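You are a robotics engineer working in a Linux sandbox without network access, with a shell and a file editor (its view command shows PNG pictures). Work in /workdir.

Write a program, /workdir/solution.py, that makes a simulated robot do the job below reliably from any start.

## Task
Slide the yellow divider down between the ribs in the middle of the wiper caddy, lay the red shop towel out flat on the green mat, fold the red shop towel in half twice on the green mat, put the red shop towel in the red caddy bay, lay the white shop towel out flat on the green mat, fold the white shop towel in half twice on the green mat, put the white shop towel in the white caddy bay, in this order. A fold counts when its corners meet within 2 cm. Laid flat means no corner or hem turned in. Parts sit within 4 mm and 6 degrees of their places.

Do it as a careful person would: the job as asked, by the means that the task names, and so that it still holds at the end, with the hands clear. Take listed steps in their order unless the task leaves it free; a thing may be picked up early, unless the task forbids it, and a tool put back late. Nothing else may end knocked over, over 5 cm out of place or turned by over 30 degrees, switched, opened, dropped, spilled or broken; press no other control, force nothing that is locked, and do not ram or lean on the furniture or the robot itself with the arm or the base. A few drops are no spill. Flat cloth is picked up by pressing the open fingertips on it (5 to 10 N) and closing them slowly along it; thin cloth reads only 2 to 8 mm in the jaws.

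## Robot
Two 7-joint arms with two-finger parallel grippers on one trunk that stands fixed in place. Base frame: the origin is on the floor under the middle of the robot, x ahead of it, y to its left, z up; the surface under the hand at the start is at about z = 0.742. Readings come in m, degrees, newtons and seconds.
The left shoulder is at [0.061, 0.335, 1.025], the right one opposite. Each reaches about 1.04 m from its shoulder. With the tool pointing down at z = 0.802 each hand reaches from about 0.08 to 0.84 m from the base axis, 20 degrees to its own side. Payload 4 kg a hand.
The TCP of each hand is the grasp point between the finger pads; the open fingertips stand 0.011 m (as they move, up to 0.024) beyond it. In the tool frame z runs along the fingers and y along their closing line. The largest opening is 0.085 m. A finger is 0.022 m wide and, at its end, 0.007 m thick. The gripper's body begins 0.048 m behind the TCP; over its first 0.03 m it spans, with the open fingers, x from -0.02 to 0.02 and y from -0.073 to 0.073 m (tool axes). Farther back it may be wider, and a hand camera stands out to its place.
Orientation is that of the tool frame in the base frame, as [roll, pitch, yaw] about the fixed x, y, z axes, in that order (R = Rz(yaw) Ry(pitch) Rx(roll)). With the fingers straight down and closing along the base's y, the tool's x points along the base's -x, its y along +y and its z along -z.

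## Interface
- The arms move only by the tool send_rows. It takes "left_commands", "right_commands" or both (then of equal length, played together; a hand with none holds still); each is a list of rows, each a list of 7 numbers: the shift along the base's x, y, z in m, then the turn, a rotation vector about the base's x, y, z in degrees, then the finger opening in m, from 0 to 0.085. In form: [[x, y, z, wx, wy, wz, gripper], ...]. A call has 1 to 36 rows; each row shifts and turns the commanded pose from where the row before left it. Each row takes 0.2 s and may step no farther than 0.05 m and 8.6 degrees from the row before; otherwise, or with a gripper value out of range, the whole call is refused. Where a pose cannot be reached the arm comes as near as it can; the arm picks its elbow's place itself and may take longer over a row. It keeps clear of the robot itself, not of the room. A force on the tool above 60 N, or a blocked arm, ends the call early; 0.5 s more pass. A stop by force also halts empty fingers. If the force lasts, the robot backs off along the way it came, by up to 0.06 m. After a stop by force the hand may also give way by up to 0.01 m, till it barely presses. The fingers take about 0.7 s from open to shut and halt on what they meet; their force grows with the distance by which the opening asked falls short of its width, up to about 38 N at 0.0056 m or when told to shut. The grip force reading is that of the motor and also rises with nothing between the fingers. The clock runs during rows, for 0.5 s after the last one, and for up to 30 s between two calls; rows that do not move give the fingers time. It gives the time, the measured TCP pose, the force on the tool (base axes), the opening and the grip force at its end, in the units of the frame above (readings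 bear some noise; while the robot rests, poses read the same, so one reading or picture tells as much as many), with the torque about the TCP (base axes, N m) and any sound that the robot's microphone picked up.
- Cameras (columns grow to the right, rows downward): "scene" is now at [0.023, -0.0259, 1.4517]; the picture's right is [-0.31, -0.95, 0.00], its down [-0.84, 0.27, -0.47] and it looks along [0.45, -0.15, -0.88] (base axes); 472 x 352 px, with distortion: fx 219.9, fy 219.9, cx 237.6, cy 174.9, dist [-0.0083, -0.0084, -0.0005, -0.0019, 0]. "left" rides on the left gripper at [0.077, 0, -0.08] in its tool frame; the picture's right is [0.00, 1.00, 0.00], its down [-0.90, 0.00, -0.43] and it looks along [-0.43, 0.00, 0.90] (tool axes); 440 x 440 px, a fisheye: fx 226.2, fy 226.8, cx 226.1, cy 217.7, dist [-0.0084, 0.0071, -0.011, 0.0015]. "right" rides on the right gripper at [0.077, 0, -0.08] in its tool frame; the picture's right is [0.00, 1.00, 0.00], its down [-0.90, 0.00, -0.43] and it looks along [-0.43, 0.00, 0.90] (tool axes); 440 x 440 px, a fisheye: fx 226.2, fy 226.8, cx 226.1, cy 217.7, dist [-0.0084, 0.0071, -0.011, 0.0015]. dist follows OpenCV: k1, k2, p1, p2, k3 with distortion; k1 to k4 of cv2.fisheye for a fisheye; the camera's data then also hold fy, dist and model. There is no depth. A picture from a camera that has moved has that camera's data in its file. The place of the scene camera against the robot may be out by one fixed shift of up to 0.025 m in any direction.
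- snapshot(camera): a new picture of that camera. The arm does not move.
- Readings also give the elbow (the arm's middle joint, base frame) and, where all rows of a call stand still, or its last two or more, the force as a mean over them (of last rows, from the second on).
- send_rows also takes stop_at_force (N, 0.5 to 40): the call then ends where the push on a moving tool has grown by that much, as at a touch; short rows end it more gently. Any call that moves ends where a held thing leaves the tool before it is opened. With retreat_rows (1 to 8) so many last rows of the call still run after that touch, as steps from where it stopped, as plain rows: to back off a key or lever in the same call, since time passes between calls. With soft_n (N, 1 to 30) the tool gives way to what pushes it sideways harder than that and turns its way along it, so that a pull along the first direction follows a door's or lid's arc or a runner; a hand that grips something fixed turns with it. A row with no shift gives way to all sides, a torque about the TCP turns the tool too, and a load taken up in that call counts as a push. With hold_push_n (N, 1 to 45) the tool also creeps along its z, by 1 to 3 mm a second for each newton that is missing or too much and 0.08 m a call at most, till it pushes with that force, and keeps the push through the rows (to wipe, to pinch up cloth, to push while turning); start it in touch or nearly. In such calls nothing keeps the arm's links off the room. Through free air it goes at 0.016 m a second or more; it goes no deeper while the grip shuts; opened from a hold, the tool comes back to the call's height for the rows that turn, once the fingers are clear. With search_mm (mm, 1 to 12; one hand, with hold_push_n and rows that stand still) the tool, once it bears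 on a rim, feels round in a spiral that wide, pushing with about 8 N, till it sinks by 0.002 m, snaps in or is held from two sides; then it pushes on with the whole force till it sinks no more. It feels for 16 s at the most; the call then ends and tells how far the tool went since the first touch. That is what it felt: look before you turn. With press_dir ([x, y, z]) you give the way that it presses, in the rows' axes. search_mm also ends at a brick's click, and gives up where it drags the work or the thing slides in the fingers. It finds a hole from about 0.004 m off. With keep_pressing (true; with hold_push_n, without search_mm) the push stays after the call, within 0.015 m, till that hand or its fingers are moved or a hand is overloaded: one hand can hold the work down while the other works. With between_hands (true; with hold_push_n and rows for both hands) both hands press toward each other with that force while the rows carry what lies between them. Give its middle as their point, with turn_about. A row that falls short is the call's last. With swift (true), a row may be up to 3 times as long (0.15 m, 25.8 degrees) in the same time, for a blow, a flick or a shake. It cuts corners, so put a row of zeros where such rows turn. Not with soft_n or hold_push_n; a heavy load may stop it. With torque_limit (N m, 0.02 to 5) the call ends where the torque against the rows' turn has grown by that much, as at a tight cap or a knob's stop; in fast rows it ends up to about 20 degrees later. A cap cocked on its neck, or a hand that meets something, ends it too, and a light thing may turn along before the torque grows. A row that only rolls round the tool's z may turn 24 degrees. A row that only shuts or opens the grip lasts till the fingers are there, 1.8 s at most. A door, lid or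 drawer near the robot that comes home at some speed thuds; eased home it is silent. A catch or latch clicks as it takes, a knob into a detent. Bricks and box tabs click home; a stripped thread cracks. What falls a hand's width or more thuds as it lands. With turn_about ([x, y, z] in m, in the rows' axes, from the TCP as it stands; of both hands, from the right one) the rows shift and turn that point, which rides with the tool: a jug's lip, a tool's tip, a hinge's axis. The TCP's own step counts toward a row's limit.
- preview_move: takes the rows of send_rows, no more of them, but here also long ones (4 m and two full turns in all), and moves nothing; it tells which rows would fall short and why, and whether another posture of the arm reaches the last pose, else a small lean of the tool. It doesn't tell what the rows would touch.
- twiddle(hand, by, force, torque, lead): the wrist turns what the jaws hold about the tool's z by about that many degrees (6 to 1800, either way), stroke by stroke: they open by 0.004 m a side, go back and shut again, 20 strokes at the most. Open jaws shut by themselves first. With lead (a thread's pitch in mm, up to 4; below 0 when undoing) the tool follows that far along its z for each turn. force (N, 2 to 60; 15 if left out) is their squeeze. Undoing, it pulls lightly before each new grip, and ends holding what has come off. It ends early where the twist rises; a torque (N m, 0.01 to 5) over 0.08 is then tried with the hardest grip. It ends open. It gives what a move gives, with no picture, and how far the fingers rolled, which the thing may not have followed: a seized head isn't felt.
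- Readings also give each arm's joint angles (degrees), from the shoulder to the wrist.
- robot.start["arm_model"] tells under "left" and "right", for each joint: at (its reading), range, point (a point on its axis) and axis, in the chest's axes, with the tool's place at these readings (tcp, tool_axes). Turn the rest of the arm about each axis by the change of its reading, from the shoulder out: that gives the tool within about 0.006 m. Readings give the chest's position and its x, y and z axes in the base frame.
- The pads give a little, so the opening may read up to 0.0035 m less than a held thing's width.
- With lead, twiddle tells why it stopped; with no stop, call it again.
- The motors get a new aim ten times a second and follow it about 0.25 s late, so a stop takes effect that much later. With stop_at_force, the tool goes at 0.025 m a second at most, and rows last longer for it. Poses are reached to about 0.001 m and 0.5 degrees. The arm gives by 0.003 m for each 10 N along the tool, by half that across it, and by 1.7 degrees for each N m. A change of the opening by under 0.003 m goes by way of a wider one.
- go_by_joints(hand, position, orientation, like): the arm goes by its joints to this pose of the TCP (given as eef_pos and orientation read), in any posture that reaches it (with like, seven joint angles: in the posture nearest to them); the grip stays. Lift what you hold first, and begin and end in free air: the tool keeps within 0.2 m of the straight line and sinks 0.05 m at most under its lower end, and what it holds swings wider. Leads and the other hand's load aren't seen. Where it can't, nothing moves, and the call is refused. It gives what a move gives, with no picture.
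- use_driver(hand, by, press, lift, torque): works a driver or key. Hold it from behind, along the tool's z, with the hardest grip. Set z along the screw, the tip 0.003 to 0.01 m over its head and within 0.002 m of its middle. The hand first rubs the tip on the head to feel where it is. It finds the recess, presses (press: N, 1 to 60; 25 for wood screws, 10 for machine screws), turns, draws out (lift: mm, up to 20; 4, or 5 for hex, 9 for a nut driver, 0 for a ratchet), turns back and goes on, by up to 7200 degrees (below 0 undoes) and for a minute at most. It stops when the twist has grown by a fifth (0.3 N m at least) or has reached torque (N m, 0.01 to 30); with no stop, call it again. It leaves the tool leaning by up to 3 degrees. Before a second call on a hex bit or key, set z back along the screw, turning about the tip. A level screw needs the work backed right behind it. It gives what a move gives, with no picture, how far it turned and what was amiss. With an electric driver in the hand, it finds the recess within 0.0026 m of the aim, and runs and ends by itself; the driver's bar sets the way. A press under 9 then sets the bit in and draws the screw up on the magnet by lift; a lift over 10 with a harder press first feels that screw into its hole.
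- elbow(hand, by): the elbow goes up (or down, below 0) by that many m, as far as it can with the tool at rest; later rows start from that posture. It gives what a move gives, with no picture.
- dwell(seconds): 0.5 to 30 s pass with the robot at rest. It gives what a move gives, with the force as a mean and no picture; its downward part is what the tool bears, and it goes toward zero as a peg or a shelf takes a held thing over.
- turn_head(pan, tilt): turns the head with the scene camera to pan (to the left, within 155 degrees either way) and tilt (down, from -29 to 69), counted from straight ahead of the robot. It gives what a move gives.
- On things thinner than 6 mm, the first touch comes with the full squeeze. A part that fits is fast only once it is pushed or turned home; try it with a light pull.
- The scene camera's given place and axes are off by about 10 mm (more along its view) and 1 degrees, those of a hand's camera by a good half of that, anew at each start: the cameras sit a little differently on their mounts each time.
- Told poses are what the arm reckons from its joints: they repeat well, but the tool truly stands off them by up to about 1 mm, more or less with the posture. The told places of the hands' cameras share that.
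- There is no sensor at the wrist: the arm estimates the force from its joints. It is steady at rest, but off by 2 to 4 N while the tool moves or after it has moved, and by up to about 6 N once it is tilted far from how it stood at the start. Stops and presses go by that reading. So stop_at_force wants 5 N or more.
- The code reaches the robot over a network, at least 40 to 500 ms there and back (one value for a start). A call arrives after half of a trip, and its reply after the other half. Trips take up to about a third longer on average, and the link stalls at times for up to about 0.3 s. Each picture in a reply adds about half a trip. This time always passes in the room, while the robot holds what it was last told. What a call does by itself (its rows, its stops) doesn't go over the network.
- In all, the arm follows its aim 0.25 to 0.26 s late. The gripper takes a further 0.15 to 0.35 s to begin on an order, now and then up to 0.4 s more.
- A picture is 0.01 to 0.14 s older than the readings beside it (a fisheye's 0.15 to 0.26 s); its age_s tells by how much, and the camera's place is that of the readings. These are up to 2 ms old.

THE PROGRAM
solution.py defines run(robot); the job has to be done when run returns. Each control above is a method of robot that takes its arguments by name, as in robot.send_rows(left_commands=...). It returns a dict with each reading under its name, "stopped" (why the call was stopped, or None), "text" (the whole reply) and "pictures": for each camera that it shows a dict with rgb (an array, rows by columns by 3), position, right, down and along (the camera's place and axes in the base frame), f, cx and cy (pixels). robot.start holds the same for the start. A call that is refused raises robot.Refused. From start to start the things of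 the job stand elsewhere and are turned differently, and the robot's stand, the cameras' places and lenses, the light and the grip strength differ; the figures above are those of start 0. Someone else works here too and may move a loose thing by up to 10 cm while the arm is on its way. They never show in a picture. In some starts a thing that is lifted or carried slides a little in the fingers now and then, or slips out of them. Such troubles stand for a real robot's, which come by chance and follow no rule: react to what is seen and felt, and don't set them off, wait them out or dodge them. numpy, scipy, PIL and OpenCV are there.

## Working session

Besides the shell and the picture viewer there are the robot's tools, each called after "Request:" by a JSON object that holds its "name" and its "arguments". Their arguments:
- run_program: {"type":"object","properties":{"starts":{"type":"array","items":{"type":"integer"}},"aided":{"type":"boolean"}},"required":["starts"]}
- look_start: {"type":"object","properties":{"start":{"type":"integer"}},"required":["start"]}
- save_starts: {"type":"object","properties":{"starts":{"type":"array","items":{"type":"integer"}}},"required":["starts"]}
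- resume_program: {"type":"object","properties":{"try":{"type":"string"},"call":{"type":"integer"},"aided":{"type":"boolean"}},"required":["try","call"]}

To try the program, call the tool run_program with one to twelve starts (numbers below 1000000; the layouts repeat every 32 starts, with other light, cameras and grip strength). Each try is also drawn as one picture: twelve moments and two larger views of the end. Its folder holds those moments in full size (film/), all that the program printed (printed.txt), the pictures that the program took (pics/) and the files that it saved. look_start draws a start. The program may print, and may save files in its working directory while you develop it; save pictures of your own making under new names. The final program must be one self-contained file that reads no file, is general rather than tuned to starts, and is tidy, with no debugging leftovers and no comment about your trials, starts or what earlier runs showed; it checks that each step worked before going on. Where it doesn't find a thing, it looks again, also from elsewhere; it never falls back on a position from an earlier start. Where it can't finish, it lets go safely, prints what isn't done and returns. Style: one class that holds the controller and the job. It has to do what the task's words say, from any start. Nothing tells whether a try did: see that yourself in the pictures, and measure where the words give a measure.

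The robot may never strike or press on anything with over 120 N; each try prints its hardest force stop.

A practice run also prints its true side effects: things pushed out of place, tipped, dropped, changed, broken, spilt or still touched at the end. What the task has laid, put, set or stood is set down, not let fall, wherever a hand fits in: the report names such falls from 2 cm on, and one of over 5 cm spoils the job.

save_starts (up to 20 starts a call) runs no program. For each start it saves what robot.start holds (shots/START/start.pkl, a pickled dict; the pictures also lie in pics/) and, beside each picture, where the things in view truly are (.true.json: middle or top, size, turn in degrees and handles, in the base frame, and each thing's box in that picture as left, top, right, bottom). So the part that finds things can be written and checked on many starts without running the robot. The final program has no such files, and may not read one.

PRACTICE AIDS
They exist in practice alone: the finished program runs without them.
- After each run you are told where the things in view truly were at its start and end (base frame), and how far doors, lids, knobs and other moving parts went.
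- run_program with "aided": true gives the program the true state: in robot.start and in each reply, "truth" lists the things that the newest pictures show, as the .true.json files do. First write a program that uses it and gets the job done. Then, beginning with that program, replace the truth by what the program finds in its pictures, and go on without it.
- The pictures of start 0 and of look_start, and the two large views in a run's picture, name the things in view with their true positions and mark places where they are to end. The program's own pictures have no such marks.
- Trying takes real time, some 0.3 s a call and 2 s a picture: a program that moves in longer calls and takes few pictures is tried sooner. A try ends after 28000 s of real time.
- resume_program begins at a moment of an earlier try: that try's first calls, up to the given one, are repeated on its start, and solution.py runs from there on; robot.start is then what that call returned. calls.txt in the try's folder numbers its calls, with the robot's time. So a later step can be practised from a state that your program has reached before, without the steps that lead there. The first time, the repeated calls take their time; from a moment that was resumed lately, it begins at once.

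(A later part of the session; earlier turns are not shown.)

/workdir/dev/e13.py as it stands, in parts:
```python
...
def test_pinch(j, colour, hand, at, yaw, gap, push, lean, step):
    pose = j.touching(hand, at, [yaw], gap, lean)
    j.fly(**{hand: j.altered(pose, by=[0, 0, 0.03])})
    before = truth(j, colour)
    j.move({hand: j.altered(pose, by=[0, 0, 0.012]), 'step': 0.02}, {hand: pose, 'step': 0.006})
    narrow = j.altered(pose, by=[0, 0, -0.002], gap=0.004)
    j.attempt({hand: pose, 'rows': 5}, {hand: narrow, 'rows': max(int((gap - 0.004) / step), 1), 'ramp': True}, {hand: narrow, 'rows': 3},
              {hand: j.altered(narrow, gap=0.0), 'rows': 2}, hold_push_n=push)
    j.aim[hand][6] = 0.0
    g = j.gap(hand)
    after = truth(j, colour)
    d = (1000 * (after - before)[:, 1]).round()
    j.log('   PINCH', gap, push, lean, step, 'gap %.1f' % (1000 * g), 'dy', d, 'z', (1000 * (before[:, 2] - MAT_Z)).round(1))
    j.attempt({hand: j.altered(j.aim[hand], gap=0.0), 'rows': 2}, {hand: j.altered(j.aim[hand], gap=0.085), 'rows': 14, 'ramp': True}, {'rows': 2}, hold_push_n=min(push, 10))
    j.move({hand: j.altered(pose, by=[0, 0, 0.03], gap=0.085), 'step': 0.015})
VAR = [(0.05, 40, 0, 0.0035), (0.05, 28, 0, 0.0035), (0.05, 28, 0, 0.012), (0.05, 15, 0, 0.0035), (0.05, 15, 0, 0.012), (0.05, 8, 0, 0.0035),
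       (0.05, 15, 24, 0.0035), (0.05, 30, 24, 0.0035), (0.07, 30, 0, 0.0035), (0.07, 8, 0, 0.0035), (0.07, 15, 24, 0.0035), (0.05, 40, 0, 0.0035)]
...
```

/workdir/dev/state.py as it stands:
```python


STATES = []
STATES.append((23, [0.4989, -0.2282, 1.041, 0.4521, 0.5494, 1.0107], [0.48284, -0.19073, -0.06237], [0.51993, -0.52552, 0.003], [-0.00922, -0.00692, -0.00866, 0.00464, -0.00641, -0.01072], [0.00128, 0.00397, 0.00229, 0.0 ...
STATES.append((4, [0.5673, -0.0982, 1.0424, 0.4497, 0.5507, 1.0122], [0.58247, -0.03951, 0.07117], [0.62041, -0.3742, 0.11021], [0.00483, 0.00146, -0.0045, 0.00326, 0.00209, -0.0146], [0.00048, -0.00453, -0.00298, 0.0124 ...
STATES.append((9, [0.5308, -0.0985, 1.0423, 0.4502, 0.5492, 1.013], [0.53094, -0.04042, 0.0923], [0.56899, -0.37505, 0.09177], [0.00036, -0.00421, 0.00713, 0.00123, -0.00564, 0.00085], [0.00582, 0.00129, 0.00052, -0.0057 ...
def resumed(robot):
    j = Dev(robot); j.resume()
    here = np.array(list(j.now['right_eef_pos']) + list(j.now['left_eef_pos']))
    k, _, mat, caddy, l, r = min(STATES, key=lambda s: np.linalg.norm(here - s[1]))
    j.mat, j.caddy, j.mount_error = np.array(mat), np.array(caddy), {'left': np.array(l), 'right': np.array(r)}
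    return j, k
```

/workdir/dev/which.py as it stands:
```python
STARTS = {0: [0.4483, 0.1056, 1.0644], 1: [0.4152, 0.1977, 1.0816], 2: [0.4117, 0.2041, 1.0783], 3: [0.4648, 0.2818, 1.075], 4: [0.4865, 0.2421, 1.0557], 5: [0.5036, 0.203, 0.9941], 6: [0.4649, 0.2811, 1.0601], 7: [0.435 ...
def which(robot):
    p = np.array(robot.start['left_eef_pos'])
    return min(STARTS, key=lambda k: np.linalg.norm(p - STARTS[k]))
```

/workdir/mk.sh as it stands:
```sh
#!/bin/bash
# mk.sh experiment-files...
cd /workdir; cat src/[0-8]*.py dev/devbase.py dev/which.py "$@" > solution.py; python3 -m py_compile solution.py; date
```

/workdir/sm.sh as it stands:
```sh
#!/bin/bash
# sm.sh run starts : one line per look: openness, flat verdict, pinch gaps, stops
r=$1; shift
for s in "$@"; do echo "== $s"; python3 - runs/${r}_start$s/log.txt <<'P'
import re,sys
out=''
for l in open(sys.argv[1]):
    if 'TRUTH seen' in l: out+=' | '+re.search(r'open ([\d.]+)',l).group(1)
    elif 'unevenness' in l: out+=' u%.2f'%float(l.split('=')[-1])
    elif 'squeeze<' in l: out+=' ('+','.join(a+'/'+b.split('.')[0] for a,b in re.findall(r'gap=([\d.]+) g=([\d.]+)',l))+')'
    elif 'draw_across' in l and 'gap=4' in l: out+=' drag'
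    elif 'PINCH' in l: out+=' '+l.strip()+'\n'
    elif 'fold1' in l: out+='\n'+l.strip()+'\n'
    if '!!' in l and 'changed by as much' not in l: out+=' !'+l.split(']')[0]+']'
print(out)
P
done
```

```bash
cd /workdir && sed -i "s/    j.move({hand: j.altered(pose, by=\[0, 0, 0.03\], gap=0.085), 'step': 0.015})/    j.attempt({hand: j.altered(pose, by=[0, 0, 0.03], gap=0.085), 'step': 0.015})/; s/{hand: j.altered(j.aim\[hand\], gap=0.085), 'rows': 14, 'ramp': True}, {'rows': 2}/{hand: j.altered(j.aim[hand], by=[0, 0, -0.001], gap=0.085), 'rows': 8, 'ramp': True}/; s/VAR = \[(0.05, 40, 0, 0.0035), /VAR = [/" dev/e13.py && ./mk.sh dev/state.py dev/e13.py
```

```text
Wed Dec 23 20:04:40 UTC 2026
```

Request:
{"name": "resume_program", "arguments": {"try": "015_start4", "call": 78, "aided": true}}

```text
start 4: the program ran to its end; ended at 469 s after 81 calls; force stops 0; side effects: none; picture: runs/022_start4/film.png
truly, at the start (base frame, m): yellow divider middle [0.815, 0.009, 0.774], turned -98.0 degrees; red shop towel middle [0.533, 0.296, 0.754], its own corners [[0.451, 0.35, 0.746], [0.485, 0.269, 0.767], [0.636, 0.248, 0.741], [0.58, 0.389, 0.741]], 27% lying open; green mat top [0.583, -0.04, 0.742], turned -90.0 degrees; red caddy bay top [0.72, -0.375, 0.744], turned -90.0 degrees; white shop towel middle [0.774, 0.31, 0.751], its own corners [[0.729, 0.191, 0.741], [0.869, 0.242, 0.741], [0.842, 0.403, 0.741], [0.716, 0.372, 0.759]], 33% lying open; white caddy bay top [0.52, -0.375, 0.744], turned -90.0 degrees; wiper caddy middle [0.62, -0.375, 0.762], turned -90.0 degrees
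truly, at the end (base frame, m): yellow divider middle [0.815, 0.009, 0.774], turned -98.0 degrees; red shop towel middle [0.557, -0.007, 0.747], its own corners [[0.477, 0.11, 0.744], [0.461, -0.101, 0.743], [0.475, -0.137, 0.743], [0.485, 0.103, 0.743]], 47% lying open; green mat top [0.583, -0.04, 0.742], turned -90.0 degrees; red caddy bay top [0.72, -0.375, 0.744], turned -90.0 degrees; white shop towel middle [0.774, 0.31, 0.751], its own corners [[0.729, 0.191, 0.741], [0.869, 0.242, 0.741], [0.842, 0.403, 0.741], [0.716, 0.372, 0.759]], 33% lying open; white caddy bay top [0.52, -0.375, 0.744], turned -90.0 degrees; divider rest middle [0.815, 0.009, 0.751], turned -98.0 degrees; wiper caddy middle [0.62, -0.375, 0.762], turned -90.0 degrees
```

```bash
cd /workdir; grep -e PINCH -e Error runs/022_start4/log.txt | cut -c1-260; grep 'r[12][0-9] ' runs/022_start4/log.txt | cut -c1-150
```

```text
   PINCH 0.05 28 0 0.0035 gap 3.2 dy [-21.  23.  23. -16.] z [2. 4. 1. 1.]
   PINCH 0.05 28 0 0.012 gap 10.8 dy [-15.  27.  21. -13.] z [1. 3. 1. 1.]
   PINCH 0.05 15 0 0.0035 gap 10.4 dy [-16.  22.  14. -14.] z [1. 2. 1. 1.]
   PINCH 0.05 15 0 0.012 gap 8.8 dy [ 4. 22. 17.  3.] z [1. 2. 1. 1.]
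   PINCH 0.05 8 0 0.0035 gap 3.2 dy [ 4. 34. 26.  1.] z [1. 2. 1. 1.]
   PINCH 0.05 15 24 0.0035 gap 4.8 dy [ 3. 39. 34. -7.] z [1. 2. 1. 1.]
   PINCH 0.05 30 24 0.0035 gap 6.4 dy [ 6. 27. 25.  6.] z [2. 2. 1. 1.]
   PINCH 0.07 30 0 0.0035 gap 5.2 dy [ 0. 32. 33.  0.] z [2. 2. 1. 1.]
   PINCH 0.07 8 0 0.0035 gap 2.3 dy [ 4. 21. 21.  3.] z [1. 2. 1. 1.]
   PINCH 0.07 15 24 0.0035 gap 4.0 dy [ 7. 28. 38.  6.] z [1. 1. 1. 1.]
   PINCH 0.05 40 0 0.0035 gap 6.0 dy [ 0. 21. 25.  0.] z [1. 2. 1. 1.]
[3] t=208.9 fly<test_pinch | r14 [0.5282, -0.0366, 0.7983] F=[-0.2, -0.2, -0.7] gap=50.1 g=0.0 j7=123
[6] t=219.0 test_pinch<run | r23 [0.5328, -0.0332, 0.7676] F=[-1.6, -1.3, 28.8] gap=3.2 g=36.5 j7=122
[8] t=227.1 test_pinch<run | r10 [0.5275, -0.0368, 0.7548] F=[-0.5, -0.5, 1.8] gap=85.2 g=0.1 j7=122
[13] t=237.4 test_pinch<run | r13 [0.5323, -0.0317, 0.7677] F=[-1.7, -0.3, 27.4] gap=10.8 g=31.3 j7=122
[15] t=247.2 test_pinch<run | r10 [0.528, -0.0356, 0.7543] F=[-1.9, -1.0, 8.6] gap=86.1 g=2.8 j7=122
[20] t=258.9 test_pinch<run | r23 [0.5315, -0.0346, 0.7679] F=[0.8, -0.4, 14.6] gap=10.4 g=31.1 j7=122
[22] t=264.2 test_pinch<run | r10 [0.5284, -0.0373, 0.7557] F=[-0.5, -0.2, 0.0] gap=85.2 g=0.1 j7=121
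[27] t=274.7 test_pinch<run | r13 [0.5314, -0.0328, 0.768] F=[0.4, 2.6, 14.6] gap=8.8 g=21.6 j7=122
[29] t=278.2 test_pinch<run | r10 [0.5285, -0.0371, 0.7545] F=[-1.4, -1.1, 7.3] gap=85.5 g=0.5 j7=122
[34] t=294.3 test_pinch<run | r23 [0.5299, -0.0375, 0.7681] F=[-0.1, -2.0, 8.3] gap=3.2 g=16.0 j7=121
[36] t=298.8 test_pinch<run | r10 [0.5287, -0.0369, 0.7545] F=[-1.6, -1.3, 3.8] gap=85.5 g=0.3 j7=121
[41] t=314.4 test_pinch<run | r23 [0.5305, -0.036, 0.7694] F=[-0.7, -1.6, 16.4] gap=4.8 g=5.8 j7=140
[43] t=317.7 test_pinch<run | r10 [0.5274, -0.0374, 0.7572] F=[-0.5, -2.2, 3.9] gap=85.2 g=1.1 j7=140
[48] t=335.2 test_pinch<run | r23 [0.5284, -0.0369, 0.7695] F=[-2.6, -6.5, 34.2] gap=6.4 g=14.9 j7=140
[50] t=355.0 test_pinch<run | r10 [0.5255, -0.0368, 0.7557] F=[-1.1, -1.6, 7.1] gap=87.2 g=2.5 j7=139
[55] t=371.3 test_pinch<run | r28 [0.5338, -0.03, 0.7676] F=[-1.4, 1.1, 29.9] gap=5.2 g=8.7 j7=123
[57] t=381.6 test_pinch<run | r10 [0.5289, -0.0361, 0.7539] F=[-0.2, -0.7, 7.7] gap=86.1 g=2.9 j7=123
[62] t=398.6 test_pinch<run | r28 [0.5298, -0.0347, 0.7676] F=[0.0, 1.6, 8.2] gap=2.3 g=15.8 j7=122
[64] t=401.5 test_pinch<run | r10 [0.5284, -0.0367, 0.7559] F=[0.2, -0.7, 0.3] gap=85.2 g=0.0 j7=123
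[69] t=419.8 test_pinch<run | r28 [0.5297, -0.0337, 0.7697] F=[-1.5, 0.3, 17.3] gap=4.0 g=14.3 j7=141
[71] t=425.0 test_pinch<run | r10 [0.5262, -0.0368, 0.7571] F=[-2.0, -1.8, 8.1] gap=86.1 g=1.8 j7=140
[76] t=440.5 test_pinch<run | r23 [0.5353, -0.0326, 0.7677] F=[-0.7, -1.2, 39.8] gap=6.0 g=12.0 j7=124
[78] t=463.8 test_pinch<run | r10 [0.5287, -0.0376, 0.7523] F=[-1.5, -1.9, 6.4] gap=87.2 g=2.7 j7=123
[80] t=468.9 fly<look | l16 [0.4502, 0.5499, 1.0121] F=[-1.9, 1.1, -0.5] gap=85.2 g=0.1 j7=113 | r16 [0.5669, -0.0973, 1.0421] F=[-1.5, 0.4, 0.6] gap=
```

```bash
cd /workdir && ls runs | tr '\n' ' '; echo; for r in 015 017; do ./sm.sh $r $(ls -d runs/${r}_start* | sed 's/.*start//') | grep -v PINCH | paste - - 2>/dev/null | cut -c1-420; done
```

```text
002_start1 004_start0 005_start0 006_start1 006_start5 007_start1 008_start1 009_start0 009_start1 009_start13 009_start17 009_start5 009_start9 010_start0 010_start2 010_start23 010_start30 010_start7 010_start8 011_start0 011_start11 011_start2 011_start21 011_start22 011_start3 011_start7 011_start8 012_start0 012_start21 012_start23 012_start3 012_start6 012_start8 013_start0 013_start21 013_start23 013_start3 013_start6 013_start8 014_start0 014_start21 014_start23 014_start3 014_start6 014_start8 015_start1 015_start15 015_start2 015_start21 015_start23 015_start3 015_start4 015_start8 016_start2 017_start0 017_start1 017_start15 017_start18 017_start2 017_start23 017_start3 017_start6 017_start8 017_start9 018_start4 019_start4 020_start4 021_start4 022_start4 
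== 1	 | 0.33 (2.3/43) drag | 0.67 (2.6/43) drag | 0.6 (2.6/44) drag | 0.61 (4.0/5) (2.6/43) drag | 0.6 (1.7/43,2.0/43) | 0.52 (2.0/43,2.0/38) | 0.81 (9.9/39,3.3/9) (2.3/44) | 0.83 (2.0/43,2.0/35) | 0.88 (2.3/4,2.0/43) (2.0/43) | 0.97 (2.0/43,2.0/43) | 0.52
TRUTH fold1 white [[0.414, -0.231, 0.743], [0.428, -0.219, 0.743], [0.417, 0.074, 0.744], [0.413, 0.068, 0.743]] open 0.52 top 0.756	 | 0.47
== 15	 | 0.34 (2.4/40) drag | 0.6 (2.4/35) drag | 0.53 ![45] ![49] | 0.53 ![53] ![57] | 0.53 ![61] ![65] | 0.53 ![69] ![73] | 0.53 ![77] ![81] | 0.53 ![85] ![89] ![91] | 0.53 ![97] ![101] | 0.53 ![105] ![109] | 0.53 ![113] ![117] | 0.53 ![121] ![125] | 0.53 ![129] ![133] | 0.53 ![137] ![141]
== 2	 | 0.27 (2.0/36) drag | 0.54 (2.0/42,2.0/42) | 0.98 (2.0/41,2.0/41) | 0.93 (2.0/41,2.3/5) (2.0/41) | 0.99 (2.0/40,2.0/41) | 0.93 (2.0/41,6.8/21) | 0.99 (2.0/41,1.6/42) | 0.52
TRUTH fold1 red [[0.645, 0.123, 0.743], [0.634, -0.174, 0.743], [0.611, -0.191, 0.743], [0.649, 0.103, 0.744]] open 0.52 top 0.757	 | 0.5
== 21	 | 0.33 (2.4/37) drag | 0.74 (2.0/37,2.0/37) | 0.85 (2.0/37,2.0/37) | 0.89 (2.0/37,2.0/37) | 0.9 (2.0/37,2.0/38) | 0.99 (2.0/37,2.0/37) | 0.54
TRUTH fold1 white [[0.487, 0.081, 0.744], [0.509, -0.22, 0.745], [0.486, -0.208, 0.751], [0.501, 0.091, 0.745]] open 0.54 top 0.757	 | 0.51
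== 23	 | 0.33 (2.8/5) (2.4/30) drag | 0.67 (2.8/9) (2.8/31) drag | 0.49 (2.0/30) drag | 0.49 (8.0/22,9.9/26) | 0.43 (2.0/31,2.4/31) | 0.8 (2.0/31,3.6/5) (2.4/30) | 0.77 (2.0/30,2.0/31) | 0.95 (2.0/30,2.8/11) (2.4/30) | 0.89 (2.0/31,2.0/30) | 1.0 (2.0/30,7.6/14) | 0.91 (2.0/30,2.0/31) | 1.0 (2.0/30,2.0/31) | 0.52
TRUTH fold1 white [[0.581, -0.322, 0.744], [0.572, -0.313, 0.745], [0.578, -0.017, 0.744], [0.578, -0.019, 0.743]] open 0.52 top 0.758	 | 0.49
== 3	 | 0.33 (2.7/19) drag | 0.67 (2.0/44) drag | 0.36 (2.4/20,2.0/39) | 0.58 (2.0/44,2.0/44) | 0.98 (2.0/44,2.0/44) | 0.52
TRUTH fold1 white [[0.639, 0.124, 0.743], [0.618, -0.174, 0.743], [0.641, -0.172, 0.744], [0.635, 0.122, 0.744]] open 0.52 top 0.757	 | 0.49
== 4	 | 0.27 (2.0/31) drag | 0.56 (2.0/37,2.3/37) | 0.92 (2.0/36,2.0/36) | 0.92 (2.0/36,2.9/6) (2.0/36) | 1.0 (2.0/37,2.0/36) | 0.52
TRUTH fold1 red [[0.488, 0.111, 0.744], [0.526, -0.186, 0.746], [0.518, -0.187, 0.743], [0.495, 0.112, 0.743]] open 0.52 top 0.759	 | 0.49
== 8	 | 0.28 (1.9/22) drag | 0.56 (1.9/25,4.8/3) (1.9/19) | 0.68 (1.9/25,1.9/25) | 0.94 (3.2/6,3.5/3) (1.9/23,1.9/19) | 0.99 (8.0/24,3.5/4) (1.9/21) | 0.93 (1.9/25,1.9/26) | 0.98 (2.9/3,1.9/26) (1.9/26) | 1.0 (1.9/25,3.8/3) (1.9/17) | 0.97 (3.2/0,3.8/0) ![124] (1.9/25,1.9/25) | 1.0 (1.9/25,1.9/25) | 0.98 (1.9/25,1.9/25) | 1.0 (1.9/25,1.9/25) | 0.98 (1.9/26,1.9/25) | 0.94 (2.6/2,1.9/26) (1.9/26)
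== 0	 | 0.28 u22.55 (2.1/37) drag | 0.57 u8.85 (1.8/38,0.0/30) | 0.57 u8.85 (3.8/4) (2.4/38) drag | 0.45 u11.03 (3.2/15) drag | 0.43 u11.51 (2.4/37) drag | 0.42 u11.58 (3.2/15) drag | 0.41 u12.43 (3.2/37) drag | 0.35 u13.30 (4.6/1) ![94] (2.8/37) drag | 0.37 u12.55 (2.4/13) drag | 0.37 u12.86 (3.2/37) drag | 0.26 u16.16 (2.1/37) drag | 0.24 u16.67 (3.5/37) drag | 0.25 u16.34 (3.2/37) drag | 0.25 u16.21 (3.8/37) drag
== 1	 | 0.33 u28.91 (1.7/43) drag | 0.69 u5.90 (1.7/44,2.0/43) | 0.93 u2.39 (7.6/24,1.7/44) | 0.97 u1.04 (1.7/43,1.7/43) | 0.91 u2.54 (1.7/44,1.7/43) | 0.94 u1.21 (1.7/43,1.7/43) | 0.88 u2.37 (1.7/43,1.7/44) | 0.96 u1.41 (1.7/43,1.7/44) | 0.92 u4.58 (1.7/43,2.0/43) | 0.83 u5.32 (1.7/43,2.0/43) | 0.87 u3.33 (2.0/43,1.7/43) | 0.87 u3.42 (1.7/43,0.7/43) | 0.89 u2.01 (1.7/43,1.7/44) | 0.68 u6.08 (3.3/5,1.7/43) (1.7/43)
== 15	 | 0.34 u27.10 (1.5/39) drag | 0.66 u6.69 (1.5/40,2.0/40) | 0.92 u2.47 (1.5/40,1.5/39) | 0.94 u2.53 (1.5/40,1.5/40) | 0.89 u2.27 (0.0/31,1.5/33) | 0.87 u3.23 (1.5/39,2.0/40) | 0.88 u2.47 (1.5/39,1.5/40) | 0.9 u2.87 (1.5/39,1.5/40) | 0.9 u2.04 (2.0/39,1.5/39) | 0.92 u2.16 (1.5/39,1.5/39) | 0.92 u1.78 (2.0/40,1.5/40) | 0.89 u2.45 (1.5/39,1.5/39) | 0.89 u2.47 (1.5/39,7.6/19) ![163] | 0.92 u2.55 (1.5/39,1.5/39)
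== 18	 | 0.27 u25.83 (3.2/13) drag | 0.62 u10.58 (1.6/35,6.8/19) | 0.73 u8.96 (1.6/35,0.0/28) | 0.73 u8.95 (2.0/35,1.3/22) ![57] drag | 0.43 u13.60 (1.6/34,2.0/34) | 0.53 u14.62 (1.6/34,3.2/4) (2.0/35) | 0.49 u16.32 (2.0/34) drag | 0.5 u12.66 (1.6/29,2.0/31) | 0.88 u2.46 (1.6/34,1.3/34) | 0.96 u1.36 (1.6/34,2.0/35) | 0.48
TRUTH fold1 red [[0.364, -0.042, 0.754], [0.387, -0.046, 0.747], [0.351, -0.331, 0.744], [0.391, -0.304, 0.763]] open 0.48 top 0.764	 | 0.45
== 2	 | 0.27 u30.37 (10.8/41) drag | 0.58 u8.75 (1.6/41,2.0/35) | 0.81 u3.77 (2.0/26,1.6/41) | 0.94 u2.29 (2.0/41,1.3/42) | 0.97 u1.10 (1.6/41,1.6/41) drag | 0.39 u12.31 (10.1/41) drag | 0.27 u15.87 (7.6/31,3.6/7) (2.3/42) | 0.45 u14.12 (3.6/0,16.7/0) ![107] (0.0/34,2.9/13) | 0.47 u13.83 (1.6/41) drag | 0.3 u14.92 (1.6/41,1.6/41) | 0.42 u12.38 (2.0/41,2.3/41) | 0.43 u11.67 (1.6/41,2.0/41) | 0.47 u10.73 (2.0/42,4.0/10
== 23	 | 0.33 u29.53 (2.0/30) drag | 0.7 u5.84 (1.5/30,1.5/30) | 0.97 u1.28 (8.0/21,1.5/25) | 0.92 u2.45 (8.4/21,2.0/31) | 0.96 u0.96 (8.4/21,2.0/31) | 0.45
TRUTH fold1 white [[0.366, -0.323, 0.743], [0.377, -0.319, 0.766], [0.359, -0.034, 0.754], [0.356, -0.034, 0.748]] open 0.45 top 0.766	 ![89]
== 3	 | 0.33 u26.46 (6.4/18) drag | 0.75 u4.66 (1.6/44,1.6/44) | 0.95 u1.38 (1.6/44,1.6/44) | 0.94 u2.86 (0.0/36,1.6/44) | 0.96 u1.72 (2.0/44,1.6/45) | 0.92 u1.67 (1.6/44,1.6/45) | 0.94 u1.52 (1.6/44,1.6/45) | 0.95 u1.34 (1.6/44,1.6/45) | 0.98 u1.05 (1.6/45,2.0/44) | 0.45
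TRUTH fold1 white [[0.433, -0.186, 0.743], [0.475, -0.179, 0.745], [0.427, 0.104, 0.749], [0.43, 0.104, 0.745]] open 0.45 top 0.761	 | 0.4
== 6	 | 0.28 u27.85 (2.3/22) drag | 0.58 u8.19 (2.3/7,2.0/19) (2.0/22) | 0.85 u3.10 (8.6/11,9.0/14) (1.6/0) (0.0/17) | 0.86 u2.86 (2.0/22,2.0/23) | 0.93 u1.90 (1.6/22,1.6/22) | 0.94 u1.44 (0.0/18,2.3/4) (2.0/22) | 0.92 u2.62 (1.6/22,1.6/22) | 0.99 u0.75 (2.0/23,1.6/22) | 0.44
TRUTH fold1 red [[0.446, 0.161, 0.743], [0.445, -0.136, 0.743], [0.467, -0.134, 0.751], [0.475, 0.157, 0.747]] open 0.44 top 0.764	 | 0.43
== 8	 | 0.28 u20.71 (2.9/26) drag | 0.56 u8.35 (1.6/25,2.6/5) (1.9/25) | 0.93 u1.88 (2.9/5,8.3/12) (1.6/24,4.8/17) | 0.98 u1.30 (1.6/25,1.6/25) | 0.96 u2.14 (6.1/13,1.9/25) | 0.94 u3.02 (0.0/20,1.6/25) | 0.95 u2.40 (0.0/21,0.6/25) | 0.94 u1.86 (1.9/26) drag | 0.41 u11.82 (3.2/25) drag | 0.32 u14.20 (3.2/4) (1.9/25) drag | 0.26 u16.38 (1.9/25) drag | 0.32 u13.96 (1.6/26) drag | 0.23 u16.75 (7.0/8) (3.5/25) drag | 0.32
== 9	 | 0.33 u20.62 (4.0/4) (1.9/26) drag | 0.82 u3.45 (1.9/26,2.9/26) | 0.95 u1.34 (8.4/27,1.9/26) | 0.97 u1.08 (3.6/9,1.9/27) (1.9/21) | 0.93 u2.72 (1.9/26,3.2/10) (1.9/27) | 0.92 u2.29 (1.9/26,1.9/26) | 0.92 u1.77 (2.9/5,4.0/7) (1.9/23,1.9/15) | 0.94 u1.79 (7.6/12,2.9/3) (1.6/26,1.9/26) | 0.92 u2.66 (1.9/27,3.6/8) (1.6/24) | 0.97 u1.16 (1.9/26,1.9/26) | 0.51
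TRUTH fold1 white [[0.464, -0.196, 0.743], [0.469, -0.181, 0.743], [0.466, 0.113, 0.749], [0.461, 0.099, 0.747]] open 0.51 top 0.755	 | 0.47
```

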